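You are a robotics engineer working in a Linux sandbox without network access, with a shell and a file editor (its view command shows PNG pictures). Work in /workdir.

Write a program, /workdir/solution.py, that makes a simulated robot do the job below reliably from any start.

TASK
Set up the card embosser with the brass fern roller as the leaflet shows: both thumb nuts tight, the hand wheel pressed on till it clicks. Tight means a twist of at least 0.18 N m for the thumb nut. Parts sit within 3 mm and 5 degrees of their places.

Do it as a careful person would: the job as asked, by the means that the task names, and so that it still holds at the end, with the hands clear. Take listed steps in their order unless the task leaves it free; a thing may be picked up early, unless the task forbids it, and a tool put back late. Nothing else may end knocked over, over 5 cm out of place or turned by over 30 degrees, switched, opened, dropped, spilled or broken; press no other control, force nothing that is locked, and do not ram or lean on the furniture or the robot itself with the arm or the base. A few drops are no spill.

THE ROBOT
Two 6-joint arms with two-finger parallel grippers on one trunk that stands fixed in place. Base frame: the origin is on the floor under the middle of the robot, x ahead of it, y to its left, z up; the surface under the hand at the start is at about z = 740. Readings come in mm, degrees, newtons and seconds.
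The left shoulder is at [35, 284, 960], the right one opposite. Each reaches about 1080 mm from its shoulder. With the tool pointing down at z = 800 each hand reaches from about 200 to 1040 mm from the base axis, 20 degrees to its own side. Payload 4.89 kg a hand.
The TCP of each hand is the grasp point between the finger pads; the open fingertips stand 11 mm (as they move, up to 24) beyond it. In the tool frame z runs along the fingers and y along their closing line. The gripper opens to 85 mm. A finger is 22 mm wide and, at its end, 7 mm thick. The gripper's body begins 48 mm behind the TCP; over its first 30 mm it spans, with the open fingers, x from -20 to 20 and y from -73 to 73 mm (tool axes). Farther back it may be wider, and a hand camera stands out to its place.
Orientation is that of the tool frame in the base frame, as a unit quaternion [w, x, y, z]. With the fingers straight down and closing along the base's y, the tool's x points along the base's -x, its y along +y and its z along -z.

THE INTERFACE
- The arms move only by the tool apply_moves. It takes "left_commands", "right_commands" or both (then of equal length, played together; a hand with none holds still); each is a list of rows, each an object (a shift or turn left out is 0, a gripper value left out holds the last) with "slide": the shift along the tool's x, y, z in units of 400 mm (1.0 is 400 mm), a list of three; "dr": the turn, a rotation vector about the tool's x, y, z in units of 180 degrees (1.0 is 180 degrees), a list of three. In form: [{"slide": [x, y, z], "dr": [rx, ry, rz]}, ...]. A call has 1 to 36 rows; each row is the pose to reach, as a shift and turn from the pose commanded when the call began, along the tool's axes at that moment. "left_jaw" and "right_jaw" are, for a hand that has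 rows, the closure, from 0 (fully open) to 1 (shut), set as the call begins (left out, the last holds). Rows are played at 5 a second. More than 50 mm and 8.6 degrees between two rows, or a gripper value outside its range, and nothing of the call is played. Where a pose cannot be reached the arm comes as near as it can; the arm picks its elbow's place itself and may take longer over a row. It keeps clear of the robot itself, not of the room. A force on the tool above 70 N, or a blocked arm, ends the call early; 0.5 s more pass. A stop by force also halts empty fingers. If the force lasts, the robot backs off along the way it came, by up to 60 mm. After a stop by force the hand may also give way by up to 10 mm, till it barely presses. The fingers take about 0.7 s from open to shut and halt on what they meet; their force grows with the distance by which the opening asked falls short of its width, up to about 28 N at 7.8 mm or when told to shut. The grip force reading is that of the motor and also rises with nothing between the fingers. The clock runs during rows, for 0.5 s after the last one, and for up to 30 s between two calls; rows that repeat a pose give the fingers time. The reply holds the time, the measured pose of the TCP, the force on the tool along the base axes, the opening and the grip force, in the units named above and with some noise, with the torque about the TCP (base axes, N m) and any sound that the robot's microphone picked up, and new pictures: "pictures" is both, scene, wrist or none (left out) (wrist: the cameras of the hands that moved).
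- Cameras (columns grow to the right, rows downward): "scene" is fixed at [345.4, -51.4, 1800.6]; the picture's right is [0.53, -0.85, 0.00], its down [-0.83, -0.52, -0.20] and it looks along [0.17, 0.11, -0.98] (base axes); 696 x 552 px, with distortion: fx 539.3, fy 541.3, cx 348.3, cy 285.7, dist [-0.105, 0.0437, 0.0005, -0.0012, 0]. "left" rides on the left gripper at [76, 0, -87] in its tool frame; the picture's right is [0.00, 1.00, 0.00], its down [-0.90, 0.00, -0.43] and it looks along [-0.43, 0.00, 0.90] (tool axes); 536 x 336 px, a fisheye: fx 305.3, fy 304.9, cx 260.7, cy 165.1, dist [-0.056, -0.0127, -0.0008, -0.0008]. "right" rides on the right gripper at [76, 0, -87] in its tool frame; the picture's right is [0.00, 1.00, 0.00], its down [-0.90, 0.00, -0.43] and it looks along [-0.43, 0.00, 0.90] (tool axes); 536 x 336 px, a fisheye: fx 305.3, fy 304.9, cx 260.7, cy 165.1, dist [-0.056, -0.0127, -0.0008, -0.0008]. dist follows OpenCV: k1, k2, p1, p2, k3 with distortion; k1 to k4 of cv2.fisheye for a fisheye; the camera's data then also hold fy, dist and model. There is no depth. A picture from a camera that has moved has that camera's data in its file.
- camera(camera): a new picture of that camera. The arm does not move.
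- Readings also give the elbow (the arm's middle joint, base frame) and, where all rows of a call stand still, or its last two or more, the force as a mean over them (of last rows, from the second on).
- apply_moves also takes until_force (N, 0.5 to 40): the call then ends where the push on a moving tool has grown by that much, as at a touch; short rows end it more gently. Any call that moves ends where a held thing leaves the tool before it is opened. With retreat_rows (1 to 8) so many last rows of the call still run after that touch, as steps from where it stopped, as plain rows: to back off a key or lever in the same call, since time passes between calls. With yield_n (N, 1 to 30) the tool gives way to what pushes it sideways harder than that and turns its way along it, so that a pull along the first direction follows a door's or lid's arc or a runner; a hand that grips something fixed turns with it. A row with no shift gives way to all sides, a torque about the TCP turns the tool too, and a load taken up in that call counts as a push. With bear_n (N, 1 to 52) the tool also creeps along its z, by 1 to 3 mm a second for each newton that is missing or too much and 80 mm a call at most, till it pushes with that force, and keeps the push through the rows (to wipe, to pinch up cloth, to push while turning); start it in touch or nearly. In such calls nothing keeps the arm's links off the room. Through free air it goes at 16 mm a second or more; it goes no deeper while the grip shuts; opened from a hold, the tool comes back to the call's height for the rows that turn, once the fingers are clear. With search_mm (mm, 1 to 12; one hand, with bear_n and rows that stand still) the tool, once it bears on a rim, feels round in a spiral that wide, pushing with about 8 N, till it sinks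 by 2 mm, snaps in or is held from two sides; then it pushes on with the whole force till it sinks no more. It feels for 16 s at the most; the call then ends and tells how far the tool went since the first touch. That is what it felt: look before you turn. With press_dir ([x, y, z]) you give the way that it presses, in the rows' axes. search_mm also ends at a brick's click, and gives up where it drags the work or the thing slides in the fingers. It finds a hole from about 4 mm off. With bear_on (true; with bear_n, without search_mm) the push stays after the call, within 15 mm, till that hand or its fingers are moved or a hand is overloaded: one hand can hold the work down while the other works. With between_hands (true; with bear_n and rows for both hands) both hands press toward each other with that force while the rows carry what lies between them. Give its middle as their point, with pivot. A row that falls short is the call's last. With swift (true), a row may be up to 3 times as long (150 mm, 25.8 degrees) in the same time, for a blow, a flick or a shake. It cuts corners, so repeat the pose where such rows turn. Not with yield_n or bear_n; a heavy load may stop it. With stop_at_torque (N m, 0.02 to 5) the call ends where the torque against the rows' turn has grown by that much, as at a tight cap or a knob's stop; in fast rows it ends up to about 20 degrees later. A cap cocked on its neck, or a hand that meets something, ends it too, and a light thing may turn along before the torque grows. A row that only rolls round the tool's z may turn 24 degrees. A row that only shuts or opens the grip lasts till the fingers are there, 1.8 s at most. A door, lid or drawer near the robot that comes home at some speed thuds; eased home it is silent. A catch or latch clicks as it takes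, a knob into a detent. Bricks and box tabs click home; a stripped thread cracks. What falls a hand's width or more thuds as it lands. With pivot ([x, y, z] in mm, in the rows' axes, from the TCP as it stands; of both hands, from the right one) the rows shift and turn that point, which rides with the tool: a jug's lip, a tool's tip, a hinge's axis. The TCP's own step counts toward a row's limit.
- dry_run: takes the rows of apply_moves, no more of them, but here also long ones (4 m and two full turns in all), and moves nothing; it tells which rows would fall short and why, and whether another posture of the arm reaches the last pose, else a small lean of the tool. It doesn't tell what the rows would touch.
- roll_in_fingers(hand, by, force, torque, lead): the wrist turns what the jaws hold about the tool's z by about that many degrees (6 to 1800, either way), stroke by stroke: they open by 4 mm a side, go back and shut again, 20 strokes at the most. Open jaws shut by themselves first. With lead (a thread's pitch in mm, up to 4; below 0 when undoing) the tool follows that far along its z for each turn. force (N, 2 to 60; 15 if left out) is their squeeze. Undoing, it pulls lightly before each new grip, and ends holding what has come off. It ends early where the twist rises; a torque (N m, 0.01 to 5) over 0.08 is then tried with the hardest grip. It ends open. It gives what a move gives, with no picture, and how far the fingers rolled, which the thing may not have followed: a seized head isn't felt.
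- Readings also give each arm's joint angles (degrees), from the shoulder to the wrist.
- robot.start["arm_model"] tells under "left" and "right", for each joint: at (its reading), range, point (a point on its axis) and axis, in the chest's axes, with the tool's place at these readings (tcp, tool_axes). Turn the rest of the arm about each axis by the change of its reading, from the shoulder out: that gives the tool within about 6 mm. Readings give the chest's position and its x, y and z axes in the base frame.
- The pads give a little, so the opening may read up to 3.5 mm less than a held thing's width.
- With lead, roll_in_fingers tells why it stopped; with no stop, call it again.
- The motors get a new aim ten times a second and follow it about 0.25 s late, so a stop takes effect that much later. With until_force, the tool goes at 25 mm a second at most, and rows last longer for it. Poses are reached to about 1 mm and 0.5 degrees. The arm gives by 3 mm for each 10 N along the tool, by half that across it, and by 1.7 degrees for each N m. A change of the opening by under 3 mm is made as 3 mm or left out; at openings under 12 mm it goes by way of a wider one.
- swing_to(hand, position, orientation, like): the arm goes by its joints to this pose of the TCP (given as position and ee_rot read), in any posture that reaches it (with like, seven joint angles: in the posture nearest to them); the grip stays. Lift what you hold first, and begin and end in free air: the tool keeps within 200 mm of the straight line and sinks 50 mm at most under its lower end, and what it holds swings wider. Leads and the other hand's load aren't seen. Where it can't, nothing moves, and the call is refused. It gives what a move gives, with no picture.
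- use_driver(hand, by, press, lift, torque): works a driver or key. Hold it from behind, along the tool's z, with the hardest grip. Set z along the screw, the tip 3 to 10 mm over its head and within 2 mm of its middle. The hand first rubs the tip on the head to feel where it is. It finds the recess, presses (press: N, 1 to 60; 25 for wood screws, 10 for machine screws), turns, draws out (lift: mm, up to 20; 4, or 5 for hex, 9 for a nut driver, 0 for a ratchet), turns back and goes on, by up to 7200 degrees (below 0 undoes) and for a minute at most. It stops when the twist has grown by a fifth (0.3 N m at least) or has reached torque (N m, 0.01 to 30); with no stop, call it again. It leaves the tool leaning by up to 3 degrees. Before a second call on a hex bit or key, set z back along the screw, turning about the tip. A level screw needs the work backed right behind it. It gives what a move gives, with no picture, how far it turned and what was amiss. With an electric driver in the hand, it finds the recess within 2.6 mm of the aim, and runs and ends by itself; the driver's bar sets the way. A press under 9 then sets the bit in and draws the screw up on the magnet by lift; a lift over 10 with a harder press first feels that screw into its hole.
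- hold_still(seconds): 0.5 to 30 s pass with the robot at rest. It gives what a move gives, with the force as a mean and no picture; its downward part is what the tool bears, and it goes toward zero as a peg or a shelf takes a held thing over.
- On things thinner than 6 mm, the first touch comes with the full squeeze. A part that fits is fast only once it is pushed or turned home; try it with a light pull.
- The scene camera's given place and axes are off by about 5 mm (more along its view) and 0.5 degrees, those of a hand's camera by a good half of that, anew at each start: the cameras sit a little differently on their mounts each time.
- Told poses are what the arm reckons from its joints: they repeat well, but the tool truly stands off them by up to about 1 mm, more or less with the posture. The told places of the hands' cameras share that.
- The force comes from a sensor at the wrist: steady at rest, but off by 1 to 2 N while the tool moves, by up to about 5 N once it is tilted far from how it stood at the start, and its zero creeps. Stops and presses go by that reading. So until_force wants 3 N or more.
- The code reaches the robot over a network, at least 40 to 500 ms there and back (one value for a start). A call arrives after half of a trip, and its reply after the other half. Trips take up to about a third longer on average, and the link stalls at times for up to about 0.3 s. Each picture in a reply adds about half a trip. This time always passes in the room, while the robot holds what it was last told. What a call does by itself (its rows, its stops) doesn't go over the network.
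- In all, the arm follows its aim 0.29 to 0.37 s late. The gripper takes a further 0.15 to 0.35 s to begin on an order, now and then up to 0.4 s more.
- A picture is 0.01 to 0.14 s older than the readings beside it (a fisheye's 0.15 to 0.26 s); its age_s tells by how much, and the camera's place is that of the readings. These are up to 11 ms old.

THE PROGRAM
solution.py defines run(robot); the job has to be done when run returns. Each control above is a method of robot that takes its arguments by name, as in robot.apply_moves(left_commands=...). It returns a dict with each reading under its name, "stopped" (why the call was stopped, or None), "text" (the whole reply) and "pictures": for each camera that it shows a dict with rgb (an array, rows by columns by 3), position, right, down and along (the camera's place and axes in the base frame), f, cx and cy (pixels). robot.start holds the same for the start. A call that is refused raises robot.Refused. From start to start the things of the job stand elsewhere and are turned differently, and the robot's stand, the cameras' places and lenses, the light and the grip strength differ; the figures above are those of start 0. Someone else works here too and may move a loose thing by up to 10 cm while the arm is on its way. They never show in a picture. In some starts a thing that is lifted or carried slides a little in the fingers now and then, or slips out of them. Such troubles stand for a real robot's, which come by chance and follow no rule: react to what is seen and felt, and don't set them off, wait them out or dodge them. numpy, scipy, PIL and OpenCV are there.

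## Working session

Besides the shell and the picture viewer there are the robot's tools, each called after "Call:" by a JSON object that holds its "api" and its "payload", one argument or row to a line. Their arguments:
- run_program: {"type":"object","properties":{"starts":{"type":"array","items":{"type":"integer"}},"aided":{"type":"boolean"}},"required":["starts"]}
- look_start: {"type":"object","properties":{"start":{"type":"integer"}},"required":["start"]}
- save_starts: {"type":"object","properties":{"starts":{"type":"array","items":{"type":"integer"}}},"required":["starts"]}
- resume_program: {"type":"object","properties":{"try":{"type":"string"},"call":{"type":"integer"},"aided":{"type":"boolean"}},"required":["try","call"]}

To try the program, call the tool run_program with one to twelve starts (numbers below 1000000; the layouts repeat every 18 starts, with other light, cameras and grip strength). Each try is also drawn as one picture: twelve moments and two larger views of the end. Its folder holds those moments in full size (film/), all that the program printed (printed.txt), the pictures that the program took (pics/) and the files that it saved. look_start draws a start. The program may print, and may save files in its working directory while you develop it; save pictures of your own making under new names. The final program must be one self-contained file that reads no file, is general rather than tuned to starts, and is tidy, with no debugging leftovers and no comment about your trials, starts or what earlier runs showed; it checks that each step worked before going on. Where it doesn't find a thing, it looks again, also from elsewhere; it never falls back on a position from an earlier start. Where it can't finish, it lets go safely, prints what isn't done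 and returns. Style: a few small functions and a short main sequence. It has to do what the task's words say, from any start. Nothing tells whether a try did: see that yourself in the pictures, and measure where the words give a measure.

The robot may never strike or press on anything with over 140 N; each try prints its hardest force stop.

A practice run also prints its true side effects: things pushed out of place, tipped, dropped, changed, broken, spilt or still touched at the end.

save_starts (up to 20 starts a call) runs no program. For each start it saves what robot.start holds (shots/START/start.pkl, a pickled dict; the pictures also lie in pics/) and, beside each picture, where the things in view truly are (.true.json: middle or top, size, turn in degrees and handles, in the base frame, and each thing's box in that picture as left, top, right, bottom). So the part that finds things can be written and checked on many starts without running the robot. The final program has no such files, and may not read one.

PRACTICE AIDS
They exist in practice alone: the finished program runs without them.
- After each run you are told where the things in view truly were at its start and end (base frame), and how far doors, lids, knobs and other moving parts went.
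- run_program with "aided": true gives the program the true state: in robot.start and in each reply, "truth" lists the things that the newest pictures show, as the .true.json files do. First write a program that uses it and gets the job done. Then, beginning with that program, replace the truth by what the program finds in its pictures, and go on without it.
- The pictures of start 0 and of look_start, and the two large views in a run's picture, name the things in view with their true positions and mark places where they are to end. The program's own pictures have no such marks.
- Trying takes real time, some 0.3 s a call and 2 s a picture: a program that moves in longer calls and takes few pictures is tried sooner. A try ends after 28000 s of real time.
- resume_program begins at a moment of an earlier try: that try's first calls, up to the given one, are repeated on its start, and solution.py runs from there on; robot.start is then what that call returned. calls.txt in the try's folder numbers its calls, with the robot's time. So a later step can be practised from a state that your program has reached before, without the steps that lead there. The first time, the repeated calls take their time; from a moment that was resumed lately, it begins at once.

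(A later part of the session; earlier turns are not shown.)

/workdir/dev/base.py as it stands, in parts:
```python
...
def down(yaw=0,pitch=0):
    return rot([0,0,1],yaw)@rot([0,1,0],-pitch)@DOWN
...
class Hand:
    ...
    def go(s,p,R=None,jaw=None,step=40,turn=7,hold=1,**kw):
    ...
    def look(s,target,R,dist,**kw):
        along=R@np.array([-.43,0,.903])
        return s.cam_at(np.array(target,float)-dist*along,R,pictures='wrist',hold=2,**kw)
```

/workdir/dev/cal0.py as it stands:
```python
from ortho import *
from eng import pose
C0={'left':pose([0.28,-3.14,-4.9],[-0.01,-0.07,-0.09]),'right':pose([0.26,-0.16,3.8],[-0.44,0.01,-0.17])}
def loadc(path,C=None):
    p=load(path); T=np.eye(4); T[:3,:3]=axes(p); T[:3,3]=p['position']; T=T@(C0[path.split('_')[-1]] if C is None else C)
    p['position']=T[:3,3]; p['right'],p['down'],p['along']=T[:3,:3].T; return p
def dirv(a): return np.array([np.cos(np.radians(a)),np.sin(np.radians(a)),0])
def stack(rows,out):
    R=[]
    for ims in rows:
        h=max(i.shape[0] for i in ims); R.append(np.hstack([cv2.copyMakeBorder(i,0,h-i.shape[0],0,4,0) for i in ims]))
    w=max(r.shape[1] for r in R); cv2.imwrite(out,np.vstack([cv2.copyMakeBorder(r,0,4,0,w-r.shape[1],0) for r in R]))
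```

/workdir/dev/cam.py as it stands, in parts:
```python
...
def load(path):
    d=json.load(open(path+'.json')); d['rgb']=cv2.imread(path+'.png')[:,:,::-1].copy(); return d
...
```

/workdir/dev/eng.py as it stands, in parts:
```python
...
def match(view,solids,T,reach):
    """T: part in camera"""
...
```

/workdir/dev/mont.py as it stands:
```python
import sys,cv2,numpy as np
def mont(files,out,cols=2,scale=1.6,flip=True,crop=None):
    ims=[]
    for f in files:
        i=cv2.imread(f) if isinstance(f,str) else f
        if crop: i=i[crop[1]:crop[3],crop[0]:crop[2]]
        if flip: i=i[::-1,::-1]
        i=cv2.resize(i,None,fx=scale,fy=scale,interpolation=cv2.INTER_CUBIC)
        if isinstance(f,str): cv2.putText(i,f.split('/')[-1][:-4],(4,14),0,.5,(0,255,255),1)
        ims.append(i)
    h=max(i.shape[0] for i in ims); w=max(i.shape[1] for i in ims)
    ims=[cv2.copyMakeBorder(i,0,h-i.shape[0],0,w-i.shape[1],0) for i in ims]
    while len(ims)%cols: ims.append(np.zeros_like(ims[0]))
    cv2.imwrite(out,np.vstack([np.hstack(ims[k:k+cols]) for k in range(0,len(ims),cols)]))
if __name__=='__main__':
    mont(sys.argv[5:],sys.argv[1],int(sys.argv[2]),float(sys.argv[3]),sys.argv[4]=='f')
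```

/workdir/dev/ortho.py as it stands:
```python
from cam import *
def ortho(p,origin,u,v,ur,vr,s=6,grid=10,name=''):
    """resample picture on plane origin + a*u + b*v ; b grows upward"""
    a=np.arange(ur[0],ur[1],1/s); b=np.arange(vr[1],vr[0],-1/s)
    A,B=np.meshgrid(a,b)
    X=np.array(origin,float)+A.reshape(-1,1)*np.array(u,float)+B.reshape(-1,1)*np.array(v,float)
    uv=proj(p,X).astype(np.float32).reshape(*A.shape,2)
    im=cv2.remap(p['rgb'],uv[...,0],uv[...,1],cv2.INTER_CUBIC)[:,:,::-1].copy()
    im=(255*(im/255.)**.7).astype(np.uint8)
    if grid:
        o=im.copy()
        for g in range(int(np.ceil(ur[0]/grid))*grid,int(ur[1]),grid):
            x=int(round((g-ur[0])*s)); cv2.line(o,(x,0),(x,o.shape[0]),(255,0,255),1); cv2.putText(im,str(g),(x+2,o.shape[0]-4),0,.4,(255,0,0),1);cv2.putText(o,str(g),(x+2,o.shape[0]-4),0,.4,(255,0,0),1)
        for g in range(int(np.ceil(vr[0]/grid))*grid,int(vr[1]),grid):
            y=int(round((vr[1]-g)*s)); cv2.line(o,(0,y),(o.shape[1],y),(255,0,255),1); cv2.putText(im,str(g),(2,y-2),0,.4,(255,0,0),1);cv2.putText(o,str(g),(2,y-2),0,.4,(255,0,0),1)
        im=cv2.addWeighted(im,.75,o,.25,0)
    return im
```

View /workdir/pics/m.png

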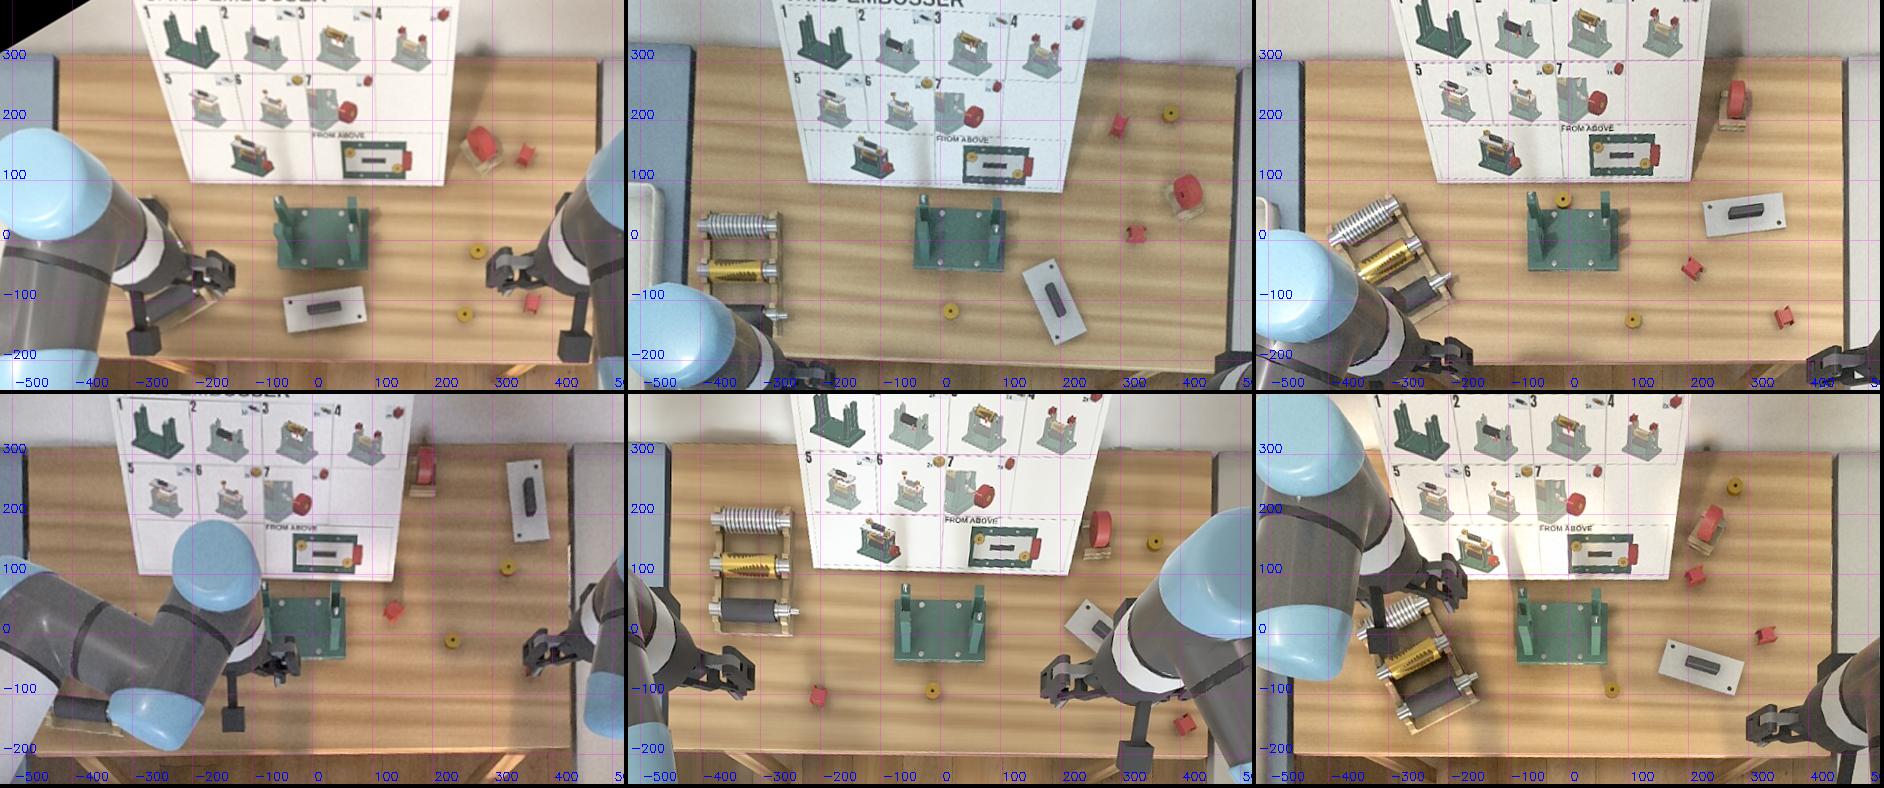

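```bash
cd /workdir; cat dev/base.py - > solution.py <<'E'
def run(robot):
    L=Hand(robot,'left'); R=Hand(robot,'right')
    L.go([450,400,1050],down())
    R.go([700,-400,1000],down(0,20))
    R.look([900,-190,800],down(55,25),330)
    R.look([930,-200,780],down(20,10),280)
    R.go([880,-330,900],down(0,60),jaw=1)
    rep=R.go([1020,-330,900],until_force=4,step=10,hold=0)
    print(R.p,rep['right_force'], R.p+R.R@[-11,0,24.3])
    R.go([850,-330,900])
E
```

```text
(no output)
```

Call:
{"api": "run_program", "payload": {
  "starts": [7],
  "aided": true
}}

```text
start 7: the program ran to its end; ended at 19 s after 7 calls; force stops 0; side effects: none; picture: runs/005_start7/film.png
truly, at the start (base frame, mm): rubber roller middle [546.0, 323.0, 772.0], turned -7.0 degrees; fern roller middle [619.0, 322.0, 772.0], turned -7.0 degrees; pressure block middle [617.0, -410.0, 752.0], turned -92.0 degrees; pressure block middle [709.0, -179.0, 752.0], turned 44.0 degrees; bridge plate middle [893.0, -405.0, 755.0], turned -174.0 degrees; thumb nut middle [781.0, -370.0, 747.0], turned -39.0 degrees; thumb nut middle [661.0, -277.0, 747.0], turned -147.0 degrees; hand wheel middle [939.0, -231.0, 772.0], turned 178.0 degrees
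truly, at the end (base frame, mm): rubber roller middle [546.0, 323.0, 772.0], turned -7.0 degrees; fern roller middle [619.0, 322.0, 772.0], turned -7.0 degrees; pressure block middle [617.0, -410.0, 752.0], turned -92.0 degrees; pressure block middle [709.0, -179.0, 752.0], turned 44.0 degrees; bridge plate middle [893.0, -405.0, 755.0], turned -174.0 degrees; thumb nut middle [781.0, -370.0, 747.0], turned -39.0 degrees; thumb nut middle [661.0, -277.0, 747.0], turned -147.0 degrees; hand wheel middle [939.0, -231.0, 772.0], turned 178.0 degrees; chock block middle [937.0, -231.0, 746.0], turned -92.0 degrees; roller cradle middle [620.0, 322.0, 757.0], turned -97.0 degrees; gift tray middle [555.0, 570.0, 760.0], turned -90.0 degrees; embosser leaflet middle [867.0, 28.0, 873.0], turned -92.0 degrees; ribbed roller middle [690.0, 314.0, 772.0], turned -7.0 degrees
STOP stopped in row 12 (right hand): the force on the tool changed by as much as was asked; the commanded pose now lies on the row's line, as far along as the tool got
[ 974.  -330.2  900.3] [0.0, -0.1, 0.8] [1000.53720559 -330.16886332  897.60449449]
```

```bash
cd /workdir; python3 dev/mont.py pics/m.png 2 1.5 f $(ls runs/005_start7/pics/*_right.png | tail -2); cd dev; python3 - <<'E'
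from cal0 import *
from eng import *
import glob
np.set_printoptions(precision=2,suppress=True,linewidth=200)
P3='/workdir/runs/003_start0/pics/'
V={k:(loadc(P3+f'{k:03d}_left'),x,y) for k,x,y in((2,0,0),(4,965,0),(5,0,605),(6,965,605))}
def T(name,d):
    print(name,tri([(V[k][0],np.array([535-((x-V[k][1]+.5)/1.8-.5),335-((y-V[k][2]+.5)/1.8-.5)])) for k,(x,y) in d.items()]))
T('top left',{2:(350,74),4:(1090,111)})
T('top right',{5:(862,715),6:(1607,681)})
V={14:(loadc(P3+'014_left'),0,0),16:(loadc(P3+'016_left'),965,0),17:(loadc(P3+'017_left'),0,605),19:(loadc(P3+'019_left'),965,605)}
T('leaf BL',{14:(181,294),17:(122,1096),19:(1132,825)})
T('leaf BR',{14:(769,297),16:(1793,466),19:(1745,822)})
E
```

```text
top left (array([ 923.2,  296.7, 1006.4]), [0.1, 0.1])
top right (array([ 924.7, -122.2, 1006.6]), [1.6, 1.9])
leaf BL (array([776. , 297.8, 744.6]), [0.3, 0.8, 0.8])
leaf BR (array([ 773.8, -122.2,  747. ]), [0.8, 1.0, 0.6])
```

View /workdir/pics/m.png

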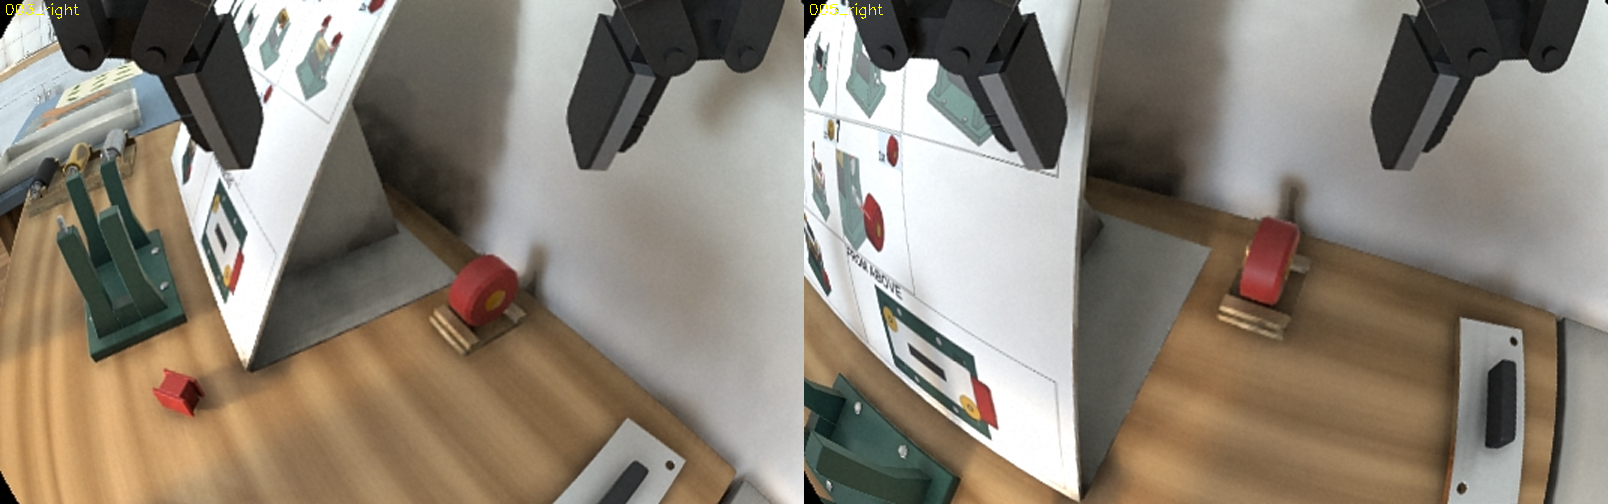

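```bash
mkdir -p /workdir/src; cd /workdir/src; cat > a_geom.py <<'E'
"""Sets up the card embosser as its leaflet shows.

Parts are found by fitting their outlines in the hand cameras' pictures. Lengths are in mm, angles in
degrees, and a pose is a 4 x 4 matrix. Each part's axes are those it has in the finished embosser:
x away from the robot, y to the left along the rollers, z up.
"""
import copy
from dataclasses import dataclass, field
from itertools import product

import cv2
import numpy as np
from numpy.linalg import inv, norm
from scipy.spatial import ConvexHull
from scipy.spatial.transform import Rotation


class Trouble(Exception):
    """A step did not work."""


# ---------------------------------------------------------------- geometry

def pose(shift=(0, 0, 0), turn=(0, 0, 0)):
    T = np.eye(4)
    T[:3, :3] = Rotation.from_rotvec(np.array(turn, float), degrees=True).as_matrix()
    T[:3, 3] = shift
    return T


def about(axis, angle):
    return pose(turn=angle * np.eye(3)['xyz'.index(axis)])


def carry(T, points):
    return np.asarray(points, float) @ T[:3, :3].T + T[:3, 3]


def turn_of(T):
    return Rotation.from_matrix(T[:3, :3]).as_rotvec(degrees=True)


def apart(A, B):
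    return norm(A[:3, 3] - B[:3, 3])


def raised(T, height):
    return pose((0, 0, height)) @ T


def backed(T, distance):
    return T @ pose((0, 0, -distance))


def box(x, y, z):
    return np.array(list(product(x, y, z)), float)


def drum(axis, radii, levels, middle=(0, 0), sides=32):
    a = np.arange(sides) * 2 * np.pi / sides
    rings = [np.insert(middle + r * np.c_[np.cos(a), np.sin(a)], 'xyz'.index(axis), h, axis=1)
             for r, h in zip(np.broadcast_to(radii, len(levels)), levels)]
    return np.vstack(rings)


class Solid:
    """A convex body. Its paint names the colour by which its outline is found."""

    def __init__(self, points, paint=None):
        self.points, self.paint = np.array(points, float), paint
        hull = ConvexHull(self.points)
        faces = hull.equations
        edges = np.array([(*np.delete(hull.simplices[i], k), i, j)
                          for i, others in enumerate(hull.neighbors) for k, j in enumerate(others)
                          if j > i and faces[i, :3] @ faces[j, :3] < 0.9999])
        self.edges, self.edge_faces = edges[:, :2], faces[edges[:, 2:]]
        self.planes = np.unique(faces.round(6), axis=0)

    def at(self, T):
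        moved, back = copy.copy(self), inv(T)
        moved.points = carry(T, self.points)
        moved.planes, moved.edge_faces = self.planes @ back, self.edge_faces @ back
        return moved

    def gap(self, points, most):
        """How far the nearest point is outside the body, counted up to the given most."""
        low, high = self.points.min(0) - most, self.points.max(0) + most
        near = points[((points > low) & (points < high)).all(1)]
        return (near @ self.planes[:, :3].T + self.planes[:, 3]).max(1).min(initial=most)

    def crossing(self, eye, points, grow=0.0):
        """Where the sight lines enter the body (1 is at the point), or infinity where they miss it."""
        start = self.planes[:, :3] @ eye + self.planes[:, 3] - grow
        slope = (points - eye) @ self.planes[:, :3].T
        t = -start / np.where(abs(slope) < 1e-9, 1e-9, slope)
        enter, leave = np.where(slope < 0, t, -np.inf).max(1), np.where(slope >= 0, t, np.inf).min(1)
        return np.where((enter < leave) & (leave > 0), enter, np.inf)


def placed(solids, T):
    return [solid.at(T) for solid in solids]


def clearance(points, solids, most=20.0):
    return min((solid.gap(points, most) for solid in solids), default=most)


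def skin(x, y, z, step=9):
    """Points all over a box."""
    grid = box(*[np.linspace(a, b, int(abs(b - a) / step) + 2) for a, b in (x, y, z)])
    return grid[((grid == grid.min(0)) | (grid == grid.max(0))).any(1)]

E
cat > b_parts.py <<'E'

# ---------------------------------------------------------------- the embosser's parts

TABLE = 740
DOWN = about('y', 180)
SIDES = (1, -1)
POST = ((10.75, 11), (10.75, 111.7), (13.2, 114.1), (28.7, 114.1), (28.7, 11))
FOOT = ((28.7, 11), (28.7, 49.5), (37.8, 11))
FRAME = ([Solid(box((-49.6, 49.6), (-74.6, 74.6), (0, 11)), 'green')]
         + [Solid(box((-10.75, 10.75), (v * 48.3, v * 61.8), (11, 34)), 'green') for v in SIDES]
         + [Solid([(u * x, v * y, z) for x, z in shape for y in (48.3, 61.8)], 'green')
            for shape, u, v in product((POST, FOOT), SIDES, SIDES)]
         + [Solid(drum('z', 4.3, (11, 13.8), (u * 40.1, v * 30.2), 12), 'bolt') for u, v in product(SIDES, SIDES)]
         + [Solid(drum('z', 3, (114, 127.3), (v * 20, v * 55), 12), 'bolt') for v in SIDES])
LEAFLET = [Solid([(x, y, z) for x, z in ((0, 4), (149, 266), (153, 264), (4, 2)) for y in (-210, 210)], 'steel')]
LEAFLET_BULK = [Solid([(x, y, z) for x, z in ((-2, 0), (149, 268), (175, 255), (28, 0)) for y in (-210, 210)]),
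                Solid(box((0, 193), (-210, 210), (0, 4))), Solid(box((60, 193), (-150, 150), (0, 105)))]
# The bench that the frame is bolted to, in the frame's axes, and the wall behind it.
BENCH = np.array([(-200, -450), (300, 450)])
WALL = Solid(box((311, 700), (-900, 900), (-100, 900)))
ASSEMBLED = Solid(box((-33, 33), (-68, 68), (0, 144)))
CRADLE = [Solid(box((-102, 102), (v * 49, v * 64), (-32, 3))) for v in SIDES] + [
    Solid(drum('y', 18, (-63, 63), (72, 0), 12))]
CHOCK = [Solid(box((u * 21, u * 33), (-23, 23), (-32, -20))) for u in SIDES]


def fingertip(width):
    """How far the fingertips stand beyond the TCP at this opening."""
    return np.sqrt(57.15 ** 2 - (width / 2 - 5.3) ** 2) - 32.4


@dataclass(eq=False)
class Grip:
    tool: np.ndarray    # the TCP in the part's axes
    width: float
    cost: float
    final: bool         # the part can be fitted with this grip, not only moved


def grip(point, floor, width, yaw, lean=0, spin=0, final=True, cost=0):
    """Fingers over the point, their tips down to the floor; spin turns the grip about the part's y."""
    depth = (point[2] - floor - 11 * abs(np.sin(np.radians(lean)))) / np.cos(np.radians(lean))
    tool = about('y', spin) @ pose(point) @ about('z', yaw) @ about('y', -lean) @ DOWN
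    return Grip(backed(tool, fingertip(width) - depth), width, cost + abs(lean) + abs(spin), final)


@dataclass(eq=False)
class Kind:
    name: str
    paint: str
    solids: list
    rest: float         # height of its origin over the table where it is laid out
    yaws: tuple         # its distinct headings
    grips: list
    turns: list         # turns that leave it the same in its seat
    skin: np.ndarray = field(init=False)

    def __post_init__(self):
        corners = np.vstack([solid.points for solid in self.solids])
        self.skin = skin(*zip(corners.min(0), corners.max(0)))


def roller(paint):
    return [Solid(drum('y', (17, 17.9, 17.9, 17), (-42.1, -41.2, 41.2, 42.1)), paint),
            Solid(drum('y', 12, (-47, 47)), 'steel'), Solid(drum('y', 9.8, (-63, 63)), 'steel')]


LEANS = (0, 10, 20, 30, 40, 50, -10, -20, -30)
SPINS = [about('y', a) for a in (0, -8, -16, -24, 8)]
HALF_TURNS = [about('z', 0), about('z', 180)]
ROLLER_GRIPS = [grip((0, 0, 0), -9, 36, yaw, spin=spin) for yaw in (90, -90) for spin in (0, -8, 8, -16)]
RUBBER = Kind('rubber roller', 'black', roller('black') + [Solid(drum('y', 4.5, (-79.5, 0)), 'steel')],
              32, tuple(range(0, 360, 10)), ROLLER_GRIPS, SPINS)
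FERN = Kind('fern roller', 'yellow', roller('yellow'), 32, tuple(range(-90, 90, 10)), ROLLER_GRIPS, SPINS)
BLOCK = Kind('pressure block', 'red',
             [Solid(box((-9.8, 9.8), (-7.6, 7.6), (0.5, 23.7)), 'red')]
             + [Solid(box((-14.8, 14.8), (v * 7.6, v * 10.6), (4.1, 23.7)), 'red') for v in SIDES],
             0, tuple(range(-90, 90, 10)),
             [grip((0, 0, 19), 10.5, 21, yaw, lean, final=abs(lean) <= 20) for yaw in (0, 180) for lean in LEANS]
             + [grip((0, 0, 15), 4, 30, yaw, lean, final=False, cost=5) for yaw in (90, -90) for lean in LEANS],
             HALF_TURNS)
BRIDGE = Kind('bridge plate', 'steel',
              [Solid(box((-29.1, 29.1), (-66, 66), (7.9, 8)), 'steel'), Solid(box((-6.7, 6.7), (-27.4, 27.4), (8, 29)), 'dark')]
              + [Solid(drum('z', 3.75, (8.5, 8.51), (v * 20, v * 55), 12)) for v in SIDES],
              0, tuple(range(-90, 90, 10)),
              [grip((0, 0, 22), 11, 14, yaw, lean, final=abs(lean) <= 20) for yaw in (90, -90) for lean in LEANS]
              + [grip((0, 0, 22), 11, 56, yaw, lean, final=False, cost=10) for yaw in (0, 180) for lean in LEANS],
              HALF_TURNS)
NUT = Kind('thumb nut', 'yellow',
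           [Solid(drum('z', 12.9, (4.9, 15)), 'yellow'), Solid(drum('z', 7, (0, 4.9), sides=12)),
            Solid(drum('z', 3.1, (15.5, 15.51), sides=16), 'dark')], 0, (0,),
           [grip((0, 0, 10), 3.5 if lean == 0 else 2, 26, yaw, lean, final=lean == 0, cost=abs(yaw) / 20)
            for yaw in range(-120, 121, 15) for lean in LEANS[:6]],
           [about('z', a) for a in range(0, 360, 15)])
WHEEL = Kind('hand wheel', 'red',
             [Solid(drum('y', (22.8, 25.7, 25.7), (-11, -8.1, 11)), 'red'),
              Solid(drum('y', 9.5, (-11.6, -11.5), sides=16), 'yellow')], 32, tuple(range(0, 360, 10)),
             [grip((0, -3, 0), -11, 52, yaw, lean * np.sign(yaw), spin, cost=-25 * (yaw > 0) + 2 * abs(lean - 30))
              for yaw in (90, -90) for lean in (20, 30, 40) for spin in (0, -10, -20, -30, 10, 20)]
             + [grip((0, 0, 0), 4, 22, yaw, 0, spin, final=False) for yaw in (0, 180) for spin in range(-50, 51, 10)],
             [about('y', a) for a in range(-40, 41, 10)])
KINDS = (RUBBER, FERN, BLOCK, BRIDGE, NUT, WHEEL)

# The leaflet's steps: each part and its seat in the frame's axes.
STEPS = ([(RUBBER, pose((0, 0, 44))), (FERN, pose((0, 0, 80)))]
         + [(BLOCK, pose((0, v * 55, 90))) for v in SIDES] + [(BRIDGE, pose((0, 0, 114)))]
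         + [(NUT, pose((v * 20, v * 55, 122))) for v in SIDES] + [(WHEEL, pose((0, -75, 44)))])


@dataclass(eq=False)
class Part:
    kind: Kind
    at: np.ndarray
    score: float = 1.0

E
cat > c_vision.py <<'E'

# ---------------------------------------------------------------- seeing

class View:
    """A hand camera's picture. Its mount corrects the camera's told place."""

    def __init__(self, picture, mount):
        self.lens, self.mount = picture, mount
        self.image = cv2.GaussianBlur(picture['rgb'].astype(np.float32), (0, 0), 0.6)
        axes = Rotation.from_matrix(np.array([picture[k] for k in ('right', 'down', 'along')]).T)
        self.told = pose(picture['position'], axes.as_rotvec(degrees=True))

    @property
    def at(self):
        return self.told @ self.mount

    def pixels(self, points):
        """Where points, given in the camera's axes, show in the picture."""
        lens, r = self.lens, np.hypot(points[:, 0], points[:, 1]) + 1e-9
        angle = np.minimum(np.arctan2(r, points[:, 2]), 1.4)
        scale = angle * np.polyval([*lens['dist'][::-1], 1], angle ** 2) / r
        return (lens['cx'], lens['cy']) + points[:, :2] * scale[:, None] * (lens['f'], lens['fy'])

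    def on_level(self, pixel, height):
        """The point at this height that a pixel shows."""
        lens = self.lens
        K = np.array([[lens['f'], 0, lens['cx']], [0, lens['fy'], lens['cy']], [0, 0, 1]])
        flat = cv2.fisheye.undistortPoints(np.array([[pixel]], float), K, np.array(lens['dist'], float))[0, 0]
        ray = self.at[:3, :3] @ (*flat, 1)
        return self.at[:3, 3] + ray * (height - self.at[2, 3]) / min(ray[2], -1e-3)

    def inside(self, pixels):
        return ((pixels > 3) & (pixels < np.array(self.image.shape[1::-1]) - 4)).all(1)


def likeness(rgb, paint):
    """From 0 to 1: how much the colours look like this paint rather than like the bench's wood."""
    log = np.log(rgb + 6)
    red, blue, light = log[..., 0] - log[..., 1], log[..., 2] - log[..., 1], log.mean(-1)
    grey = np.minimum((blue - red + 0.45) / 0.25, (red + 0.3) / 0.15)
    green = np.minimum((-red - 0.1) / 0.25, (0.15 - blue) / 0.1)
    return np.clip({
        'red': (red - 0.5) / 0.35,
        'yellow': np.minimum((-blue - 0.6) / 0.35, (0.75 - red) / 0.15),
        'steel': grey,
        'bolt': grey,
        'black': np.minimum(grey, (4.75 - light) / 0.4),
        'dark': (4.8 - light) / 1.0,
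        'pure green': green,
        'green': np.maximum(green, np.minimum((0.2 - red) / 0.12, (4.7 - light) / 0.4)),
    }[paint], 0, 1)


def outline(solids, eye, blockers):
    """Points on the visible outline of each painted solid, with the way along it and the way inward."""
    for solid in solids:
        facing = solid.edge_faces[..., :3] @ eye + solid.edge_faces[..., 3] > 0
        ends = solid.points[solid.edges[facing[:, 0] != facing[:, 1]]]
        if solid.paint is None or not len(ends):
            continue
        counts = np.maximum(1, (norm(ends[:, 1] - ends[:, 0], axis=1) / 2).astype(int))
        share = np.concatenate([(np.arange(n) + 0.5) / n for n in counts])[:, None]
        first, last = np.repeat(ends, counts, axis=0).transpose(1, 0, 2)
        points = first + share * (last - first)
        shows = np.ones(len(points), bool)
        for other in solids:
            if other is not solid:
                shows &= other.crossing(eye, points, 0.4) > (1e9 if other.paint == solid.paint else 1)
        for other in blockers:
            shows &= other.crossing(eye, points, 1.0) > 1
        if shows.any():
            yield solid.paint, points[shows], (last - first)[shows], (solid.points.mean(0) - points)[shows]


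def edges_near(view, solids, T, reach, blockers):
    """For the model at T in the camera's axes: outline points, the picture's edge near each, its normal,
    and how many outline points lie in the picture."""
    steps = np.arange(-reach - 2, reach + 2.1, 0.5)
    found, total = [(np.zeros((0, 3)), np.zeros((0, 2)), np.zeros((0, 2)))], 0
    for paint, points, along, inward in outline(solids, inv(T)[:3, 3], blockers):
        here, ahead, within = (view.pixels(carry(T, points + 0.01 * way)) for way in (0, along, inward))
        normal = (ahead - here)[:, ::-1] * (1, -1)
        normal *= (np.sign(((here - within) * normal).sum(1)) / (norm(normal, axis=1) + 1e-12))[:, None]
        line = (here[:, None] + steps[:, None] * normal[:, None]).astype(np.float32)
        colours = cv2.remap(view.image, line, None, cv2.INTER_LINEAR, borderMode=cv2.BORDER_REPLICATE)
        like = likeness(colours, paint)
        leaves = np.clip(like[:, :-8] - like[:, 8:], 0, 1)
        slope = norm(colours[:, 5:-3] - colours[:, 3:-5], axis=2)
        before, peak, after = slope[:, :-2], slope[:, 1:-1], slope[:, 2:]
        merit = peak * leaves[:, 1:-1] * ((peak >= before) & (peak >= after) & (peak > 5) & (leaves[:, 1:-1] > 0.25))
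        best = np.arange(len(points)), merit.argmax(1)
        bend = np.minimum(before[best] - 2 * peak[best] + after[best], -1e-6)
        offset = steps[best[1] + 5] + 0.25 * np.clip((before[best] - after[best]) / bend, -1, 1)
        good = (merit[best] > 0) & view.inside(here)
        found.append((points[good], (here + offset[:, None] * normal)[good], normal[good]))
        total += view.inside(here).sum()
    return (*(np.concatenate(column) for column in zip(*found)), total)


def fit(views, solids, T, spread, reaches=(6, 3, 2), blockers=(), mount_spread=(0,) * 6):
    """Moves the model from T till its outline lies on the pictures' edges. The spreads say how far each
    shift and turn, of the model and of the camera's mount, is expected to be off. Gives the pose and the
    share of the outline that was matched."""
    scale = np.array([*spread, *mount_spread], float)
    free = np.flatnonzero(scale)
    blockers = placed(blockers, inv(T))

    def unpack(x):
        change = np.zeros(12)
        change[free] = x * scale[free]
        return T @ pose(change[:3], change[3:6]), pose(change[6:9], change[9:])

    def misses(x):
        model, mount = unpack(x)
        return np.concatenate([((view.pixels(carry(inv(view.at @ mount) @ model, points)) - edge) * normal).sum(1)
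                               for view, (points, edge, normal, _) in zip(views, matches)])

    x = np.zeros(len(free))
    for reach in reaches:
        model, mount = unpack(x)
        matches = [edges_near(view, solids, inv(view.at @ mount) @ model, reach, blockers) for view in views]
        for tolerance in reach * np.array([1, 0.5, 0.3, 0.2, 0.2]):
            miss = misses(x)
            slopes = np.array([(misses(x + 1e-3 * unit) - miss) / 1e-3 for unit in np.eye(len(x))])
            weight = 400 * len(views) / max(len(miss), 40) / (1 + (miss / tolerance) ** 2)
            x -= np.linalg.solve(slopes * weight @ slopes.T + np.eye(len(x)), slopes * weight @ miss + x)
    score = (abs(misses(x)) < 1).sum() / max(sum(match[3] for match in matches), 20)
    model, mount = unpack(x)
    if any(mount_spread):
        views[0].mount[:] = views[0].mount @ mount
    return model, score


def blobs(view, paint):
    """The convex outlines of the picture's patches of this paint."""
    mask = (likeness(view.image, paint) > 0.5).astype(np.uint8)
    mask = cv2.morphologyEx(mask, cv2.MORPH_OPEN, np.ones((3, 3), np.uint8))
    contours = cv2.findContours(mask, cv2.RETR_EXTERNAL, cv2.CHAIN_APPROX_NONE)[0]
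    return [cv2.convexHull(c).astype(np.float32) for c in contours if cv2.contourArea(c) > 30]


def middle(polygon):
    m = cv2.moments(polygon)
    return np.array([m['m10'], m['m01']]) / max(m['m00'], 1e-9)


def lay_on(view, blob, corners, T):
    """Shifts a body level from T so that it shows over the blob. Gives its pose and the overlap."""
    height = carry(T, corners)[:, 2].mean()
    goal = view.on_level(middle(blob), height)
    T = pose((*(goal - T[:3, 3])[:2], 0)) @ T
    for again in (True, False):
        shape = cv2.convexHull(view.pixels(carry(inv(view.at) @ T, corners)).astype(np.float32))
        if again:
            T = pose(goal - view.on_level(middle(shape), height)) @ T
    both = cv2.intersectConvexConvex(shape, blob)[0]
    return T, both / max(cv2.contourArea(shape) + cv2.contourArea(blob) - both, 1)


def guesses(view, blob, solids, poses, count=3):
    """The likeliest of these poses for the body that a blob shows, with their overlaps."""
    corners = np.vstack([solid.points for solid in solids])
    if lay_on(view, blob, corners, poses[0])[1] < 0.2:
        return []
    return sorted((lay_on(view, blob, corners, T) for T in poses), key=lambda guess: -guess[1])[:count]


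ON_TABLE = (10, 10, 0.7, 0, 0, 10)


def spot(view, kind, on_bench):
    """The loose parts of this kind that a picture shows."""
    body = [solid for solid in kind.solids if solid.paint == kind.paint]
    poses = [pose((0, 0, TABLE + kind.rest), (0, 0, yaw)) for yaw in kind.yaws]
    parts = []
    for blob in blobs(view, kind.paint):
        if on_bench(view, view.on_level(middle(blob), TABLE + 15)):
            fits = [(*fit([view], kind.solids, T, ON_TABLE, (4, 2)), overlap)
                    for T, overlap in guesses(view, blob, body, poses, 4) if overlap > 0.5]
            parts += sorted((Part(kind, T, score * overlap) for T, score, overlap in fits), key=lambda p: -p.score)[:1]
    return parts

E
cd ../dev; cat > t_spot.py <<'E'
import sys,pickle,json,time
exec(''.join(open(f'/workdir/src/{f}.py').read() for f in('a_geom','b_parts','c_vision')))
np.set_printoptions(precision=1,suppress=True,linewidth=200)
FR=json.load(open('frames.json'))
t0=time.time()
for s in range(18):
    st=pickle.load(open(f'/workdir/shots/{s}/start.pkl','rb'))
    F=pose((*FR[str(s)][:2],740))
    truth={}
    for c in('scene','left','right'):
        for t in json.load(open(f'/workdir/shots/{s}/pics/000_{c}.true.json'))['things']: truth[t['name'],tuple(t['centre'])]=t
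    leaf=placed(LEAFLET_BULK,F@pose((92,15,0)))
    def on_bench(view,p):
        q=carry(inv(F),p)[:2]
        return (q>BENCH[0]-10).all() and (q<BENCH[1]+10).all() and all(S.crossing(view.at[:3,3],p[None])[0]>1 for S in leaf)
    out=[]
    for c in('left','right'):
        v=View(st['pictures'][c],np.eye(4))
        for k in KINDS:
            for p in spot(v,k,on_bench):
                d,t=min(((norm(np.array(t['centre'][:2])-p.at[:2,3]),t) for t in truth.values() if t['name']==k.name),key=lambda a:a[0])
                off={RUBBER:0,FERN:0,BLOCK:90,BRIDGE:90,NUT:0,WHEEL:180}[k]; per=360 if k in(RUBBER,WHEEL) else 180
                e=(turn_of(p.at)[2]+off-t['yaw']+per/2)%per-per/2
                out.append(f"{k.name.split()[k in (BLOCK,NUT,WHEEL)][:3]}{c[0]} {p.score:.2f}"+(' FALSE' if d>25 else '')+(f' yaw{e:.0f}' if abs(e)>5 and k is not NUT and d<25 else ''))
    print(s,' | '.join(sorted(out)))
print(time.time()-t0)
E
python3 t_spot.py
```

```text
0 blol 0.53 | blol 0.59 | blor 0.17 FALSE | blor 0.39 | blor 0.57 | bril 0.18 FALSE | bril 0.95 | brir 0.32 FALSE | brir 0.93 | nutl 0.62 | nutl 0.69 | nutr 0.71 | nutr 0.76 | rubl 0.80 | rubr 0.65 | whel 0.73 yaw45 | wher 0.77
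1 blol 0.45 | blol 0.52 | blol 0.53 FALSE | blor 0.14 FALSE | blor 0.52 | blor 0.65 | bril 0.13 FALSE | bril 0.15 FALSE | bril 0.92 | brir 0.91 | nutl 0.23 FALSE | nutl 0.68 | nutr 0.73 | nutr 0.74 | rubl 0.61 | whel 0.66 | wher 0.84
2 blol 0.31 FALSE | blol 0.51 | blol 0.70 | blor 0.32 FALSE | blor 0.54 | blor 0.61 | bril 0.12 FALSE | nutl 0.48 | nutr 0.81 | nutr 0.82 | rubl 0.63 | wher 0.72
3 blol 0.20 FALSE | blol 0.47 yaw7 | blor 0.16 FALSE | blor 0.51 | blor 0.58 | bril 0.22 FALSE | bril 0.82 | nutl 0.61 | nutr 0.60 | rubl 0.67 | whel 0.76 yaw48 | wher 0.74
4 blol 0.25 FALSE | blol 0.54 | blol 0.61 | blor 0.39 FALSE | blor 0.66 | blor 0.67 | bril 0.11 FALSE | bril 0.13 FALSE | bril 0.84 | brir 0.90 | ferl 0.19 yaw8 | nutl 0.78 | nutr 0.62 | nutr 0.69 | rubl 0.54 | whel 0.52 | wher 0.69
5 blol 0.50 yaw72 | blol 0.65 | blor 0.39 | blor 0.40 FALSE | blor 0.47 | bril 0.15 FALSE | bril 0.70 | brir 0.28 FALSE | brir 0.84 | nutl 0.68 | nutr 0.63 | rubl 0.80 | rubr 0.59 | wher 0.61 yaw-178
6 blol 0.45 | blor 0.23 FALSE | blor 0.49 yaw67 | blor 0.61 | brir 0.25 FALSE | brir 0.93 | nutl 0.44 | nutl 0.67 | nutr 0.57 | nutr 0.74 | rubr 0.35 yaw-180 | wher 0.76 yaw-179
7 blol 0.38 yaw87 | blol 0.49 | blor 0.34 FALSE | blor 0.41 | blor 0.47 | brir 0.87 | nutl 0.52 | nutr 0.67 | nutr 0.71 | rubl 0.62 | wher 0.56 yaw-169
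8 blol 0.55 | blol 0.61 | blor 0.39 | blor 0.55 FALSE | blor 0.59 | bril 0.13 FALSE | bril 0.91 | brir 0.90 | ferl 0.30 | nutl 0.39 | nutr 0.65 | nutr 0.69 | rubl 0.63 | wher 0.61 yaw-179
9 blol 0.18 FALSE | blol 0.47 | blol 0.50 | blor 0.27 FALSE | blor 0.47 | blor 0.48 | bril 0.12 FALSE | bril 0.12 FALSE | bril 0.84 | brir 0.20 FALSE | brir 0.92 | nutl 0.47 | nutl 0.72 | nutr 0.61 | nutr 0.64 | rubl 0.73 | whel 0.85 yaw49 | wher 0.71
10 blol 0.45 | blol 0.51 FALSE | blor 0.57 FALSE | blor 0.58 | blor 0.67 | bril 0.16 FALSE | bril 0.23 FALSE | bril 0.72 | brir 0.17 FALSE | brir 0.93 | nutl 0.68 | nutr 0.51 | nutr 0.66 | rubl 0.77 | rubr 0.50 | whel 0.28 yaw-38
11 blol 0.41 FALSE | blol 0.76 | blor 0.29 FALSE | blor 0.32 | blor 0.40 | bril 0.10 FALSE | bril 0.13 FALSE | brir 0.15 FALSE | brir 0.91 | nutl 0.60 | nutr 0.67 | nutr 0.70 | rubl 0.13 FALSE | rubl 0.83 | rubr 0.55 | whel 0.60 yaw-55 | wher 0.75
12 blol 0.35 FALSE | blol 0.42 | blol 0.62 | blor 0.34 | blor 0.40 FALSE | blor 0.66 | bril 0.15 FALSE | bril 0.89 | brir 0.20 FALSE | brir 0.90 | nutl 0.21 FALSE | nutl 0.69 | nutl 0.71 | nutr 0.66 | nutr 0.67 | rubl 0.66 | rubr 0.55 | whel 0.36 yaw-18 | wher 0.65 yaw-177
13 blol 0.41 FALSE | blol 0.64 | blor 0.26 FALSE | blor 0.62 | blor 0.70 | bril 0.09 FALSE | bril 0.10 FALSE | bril 0.71 | brir 0.22 FALSE | brir 0.29 FALSE | brir 0.92 | ferl 0.39 | nutl 0.82 | nutr 0.48 | nutr 0.77 | rubl 0.05 FALSE | rubl 0.79 | rubr 0.57 | wher 0.76 yaw-179
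14 blol 0.42 FALSE | blol 0.47 yaw-76 | blol 0.58 | blor 0.37 FALSE | blor 0.69 | blor 0.74 | bril 0.86 | brir 0.94 | nutl 0.39 FALSE | nutl 0.69 | nutl 0.78 | nutr 0.80 | whel 0.28 yaw-33 | wher 0.68 yaw179
15 blol 0.50 | blor 0.35 FALSE | blor 0.58 | blor 0.68 | bril 0.11 FALSE | bril 0.15 FALSE | bril 0.93 | brir 0.19 FALSE | brir 0.20 FALSE | brir 0.92 | nutl 0.43 | nutl 0.46 | nutr 0.73 | nutr 0.76 | rubl 0.72 | rubr 0.58 FALSE | wher 0.71 yaw-179
16 blol 0.61 | blol 0.66 | blor 0.26 FALSE | blor 0.55 | blor 0.57 | bril 0.85 | brir 0.93 | nutl 0.18 FALSE | nutl 0.30 | nutl 0.72 | nutr 0.68 | nutr 0.73 | rubl 0.10 FALSE | rubr 0.25 FALSE | wher 0.77
17 blol 0.26 FALSE | blol 0.72 | blol 0.82 | blor 0.39 | blor 0.43 FALSE | blor 0.49 yaw-8 | bril 0.75 | brir 0.80 | nutl 0.24 FALSE | nutl 0.42 | nutr 0.46 | nutr 0.58 | rubl 0.68 | rubr 0.59 FALSE | whel 0.81
6.937577724456787
```

```bash
cd /workdir/dev; cat > t_mask.py <<'E'
import sys,pickle,json,time
exec(''.join(open(f'/workdir/src/{f}.py').read() for f in('a_geom','b_parts','c_vision')))
from cal0 import stack
rows=[]
for s,c in((1,'left'),(8,'right'),(10,'left')):
    st=pickle.load(open(f'/workdir/shots/{s}/start.pkl','rb'))
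    v=View(st['pictures'][c],np.eye(4))
    m=np.dstack([likeness(v.image,p)*255 for p in('black','yellow','red')]).astype(np.uint8)
    rows.append([cv2.resize(i[40:320],None,fx=1.5,fy=1.5) for i in (st['pictures'][c]['rgb'][:,:,::-1],m)])
stack(rows,'../pics/m.png')
E
python3 t_mask.py
```

```text
(no output)
```

View /workdir/pics/m.png

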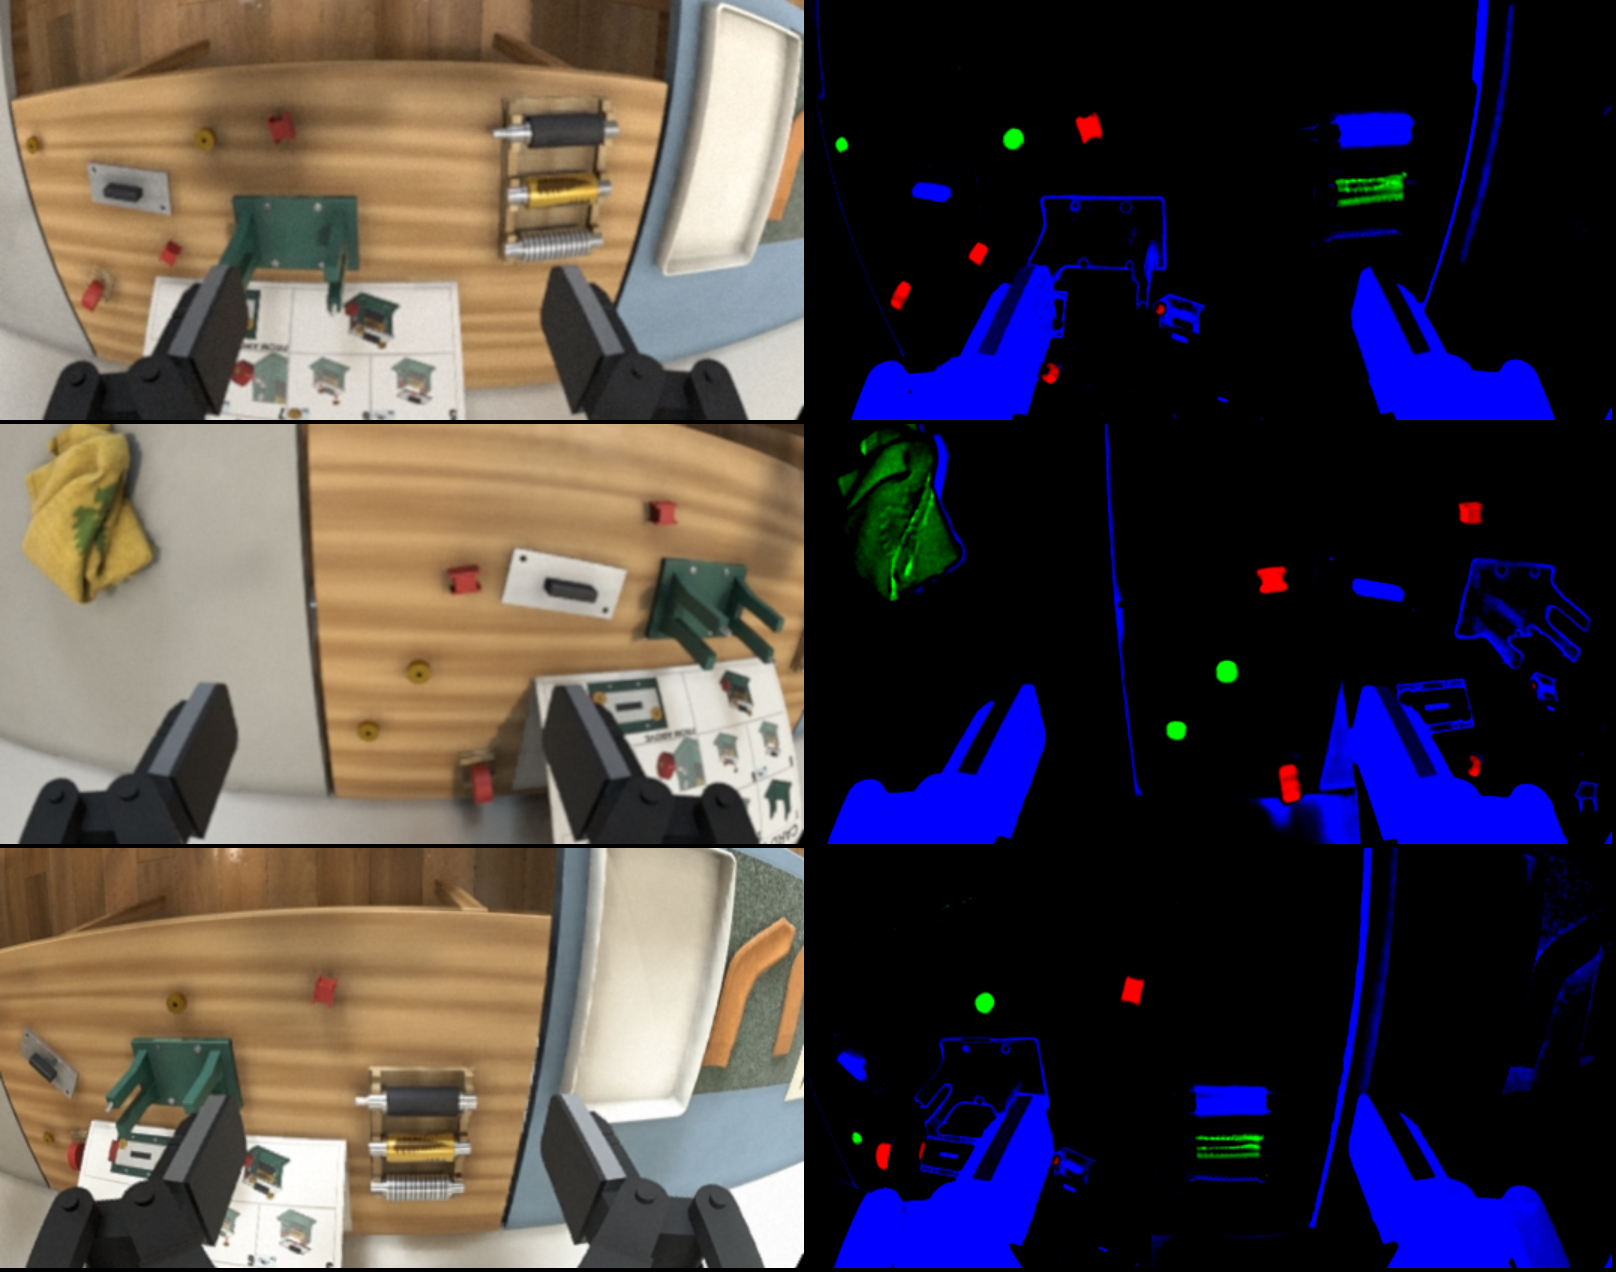

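```bash
cd /workdir/src; python3 - <<'E'
s=open('c_vision.py').read()
s=s.replace("'yellow': np.minimum((-blue - 0.6) / 0.35, (0.75 - red) / 0.15),","'yellow': (-blue - red - 0.3) / 0.5,\n        'brass': (-blue - red - 0.26) / 0.2,")
s=s.replace("""    mask = cv2.morphologyEx(mask, cv2.MORPH_OPEN, np.ones((3, 3), np.uint8))
""","""    if paint == 'brass':
        mask = cv2.morphologyEx(mask, cv2.MORPH_CLOSE, np.ones((7, 7), np.uint8))
    mask = cv2.morphologyEx(mask, cv2.MORPH_OPEN, np.ones((3, 3), np.uint8))
""")
s=s[:s.index('def spot(')]+'''def spot(view, on_bench):
    """The loose parts that a picture shows: for each patch of paint the kind and pose that fit it best."""
    parts = []
    for kind in KINDS:
        body = [solid for solid in kind.solids if solid.paint == kind.paint]
        poses = [pose((0, 0, TABLE + kind.rest), (0, 0, yaw)) for yaw in kind.yaws]
        for blob in blobs(view, kind.paint):
            if on_bench(view, view.on_level(middle(blob), TABLE + 15)):
                for T, overlap in guesses(view, blob, body, poses, 6):
                    if overlap > 0.55:
                        T, score = fit([view], kind.solids, T, ON_TABLE, (4, 2))
                        parts.append(Part(kind, T, score * overlap))
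    return distinct([part for part in parts if part.score > 0.3])


def distinct(parts):
    """Of parts that are said to lie in one place, the best seen one."""
    kept = []
    for part in sorted(parts, key=lambda part: -part.score):
        if all(norm((part.at - other.at)[:2, 3]) > 22 for other in kept):
            kept.append(part)
    return kept

'''
open('c_vision.py','w').write(s)
s=open('b_parts.py').read()
s=s.replace("Kind('fern roller', 'yellow', roller('yellow')","Kind('fern roller', 'brass', roller('brass')")
open('b_parts.py','w').write(s)
s=open('../dev/t_spot.py').read()
s=s.replace("""        for k in KINDS:
            for p in spot(v,k,on_bench):
""","""        if 1:
            for p in spot(v,on_bench):
                k=p.kind
""").replace("print(s,' | '.join(sorted(out)))","print(s,len(out),' | '.join(o for o in sorted(out) if 'fer' in o or 'F' in o or 'yaw' in o))")
open('../dev/t_spot.py','w').write(s)
E
cd ../dev; python3 t_spot.py
```

```text
0 17 brir 0.32 FALSE | ferl 0.62 | ferr 0.57
1 15 blol 0.38 FALSE | blol 0.53 FALSE | ferl 0.46 | wher 0.82 yaw-180
2 13 blol 0.31 FALSE | ferl 0.54 | ferr 0.54 FALSE | nutl 0.34 FALSE
3 10 blol 0.47 yaw7 | ferl 0.38 | whel 0.76 yaw48
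4 14 blor 0.35 FALSE | ferl 0.43
5 13 ferl 0.40 | ferr 0.52 | wher 0.61 yaw-178
6 10 ferr 0.47 | rubr 0.35 yaw-179 | wher 0.76 yaw-179
7 10 blol 0.38 yaw87 | ferl 0.39 | wher 0.56 yaw-169
8 11 ferl 0.51 | wher 0.61 yaw-179
9 12 ferl 0.51 | whel 0.85 yaw49
10 14 blol 0.51 FALSE | blor 0.57 FALSE | ferl 0.68 | ferr 0.52
11 12 ferl 0.68 | ferr 0.54 | whel 0.60 yaw-55
12 16 blol 0.35 FALSE | blor 0.36 FALSE | whel 0.36 yaw-18 | wher 0.65 yaw-177
13 13 blol 0.41 FALSE | ferl 0.36 | ferr 0.35 | wher 0.76 yaw-179
14 12 blol 0.44 FALSE | blol 0.47 yaw-76 | blor 0.34 FALSE | ferr 0.32 FALSE | wher 0.68 yaw179
15 13 blor 0.30 FALSE | ferl 0.59 | ferr 0.42 | rubr 0.58 FALSE | wher 0.71 yaw-179
16 10 
17 12 blor 0.43 FALSE | blor 0.52 yaw-10 | rubr 0.59 FALSE
9.21353530883789
```

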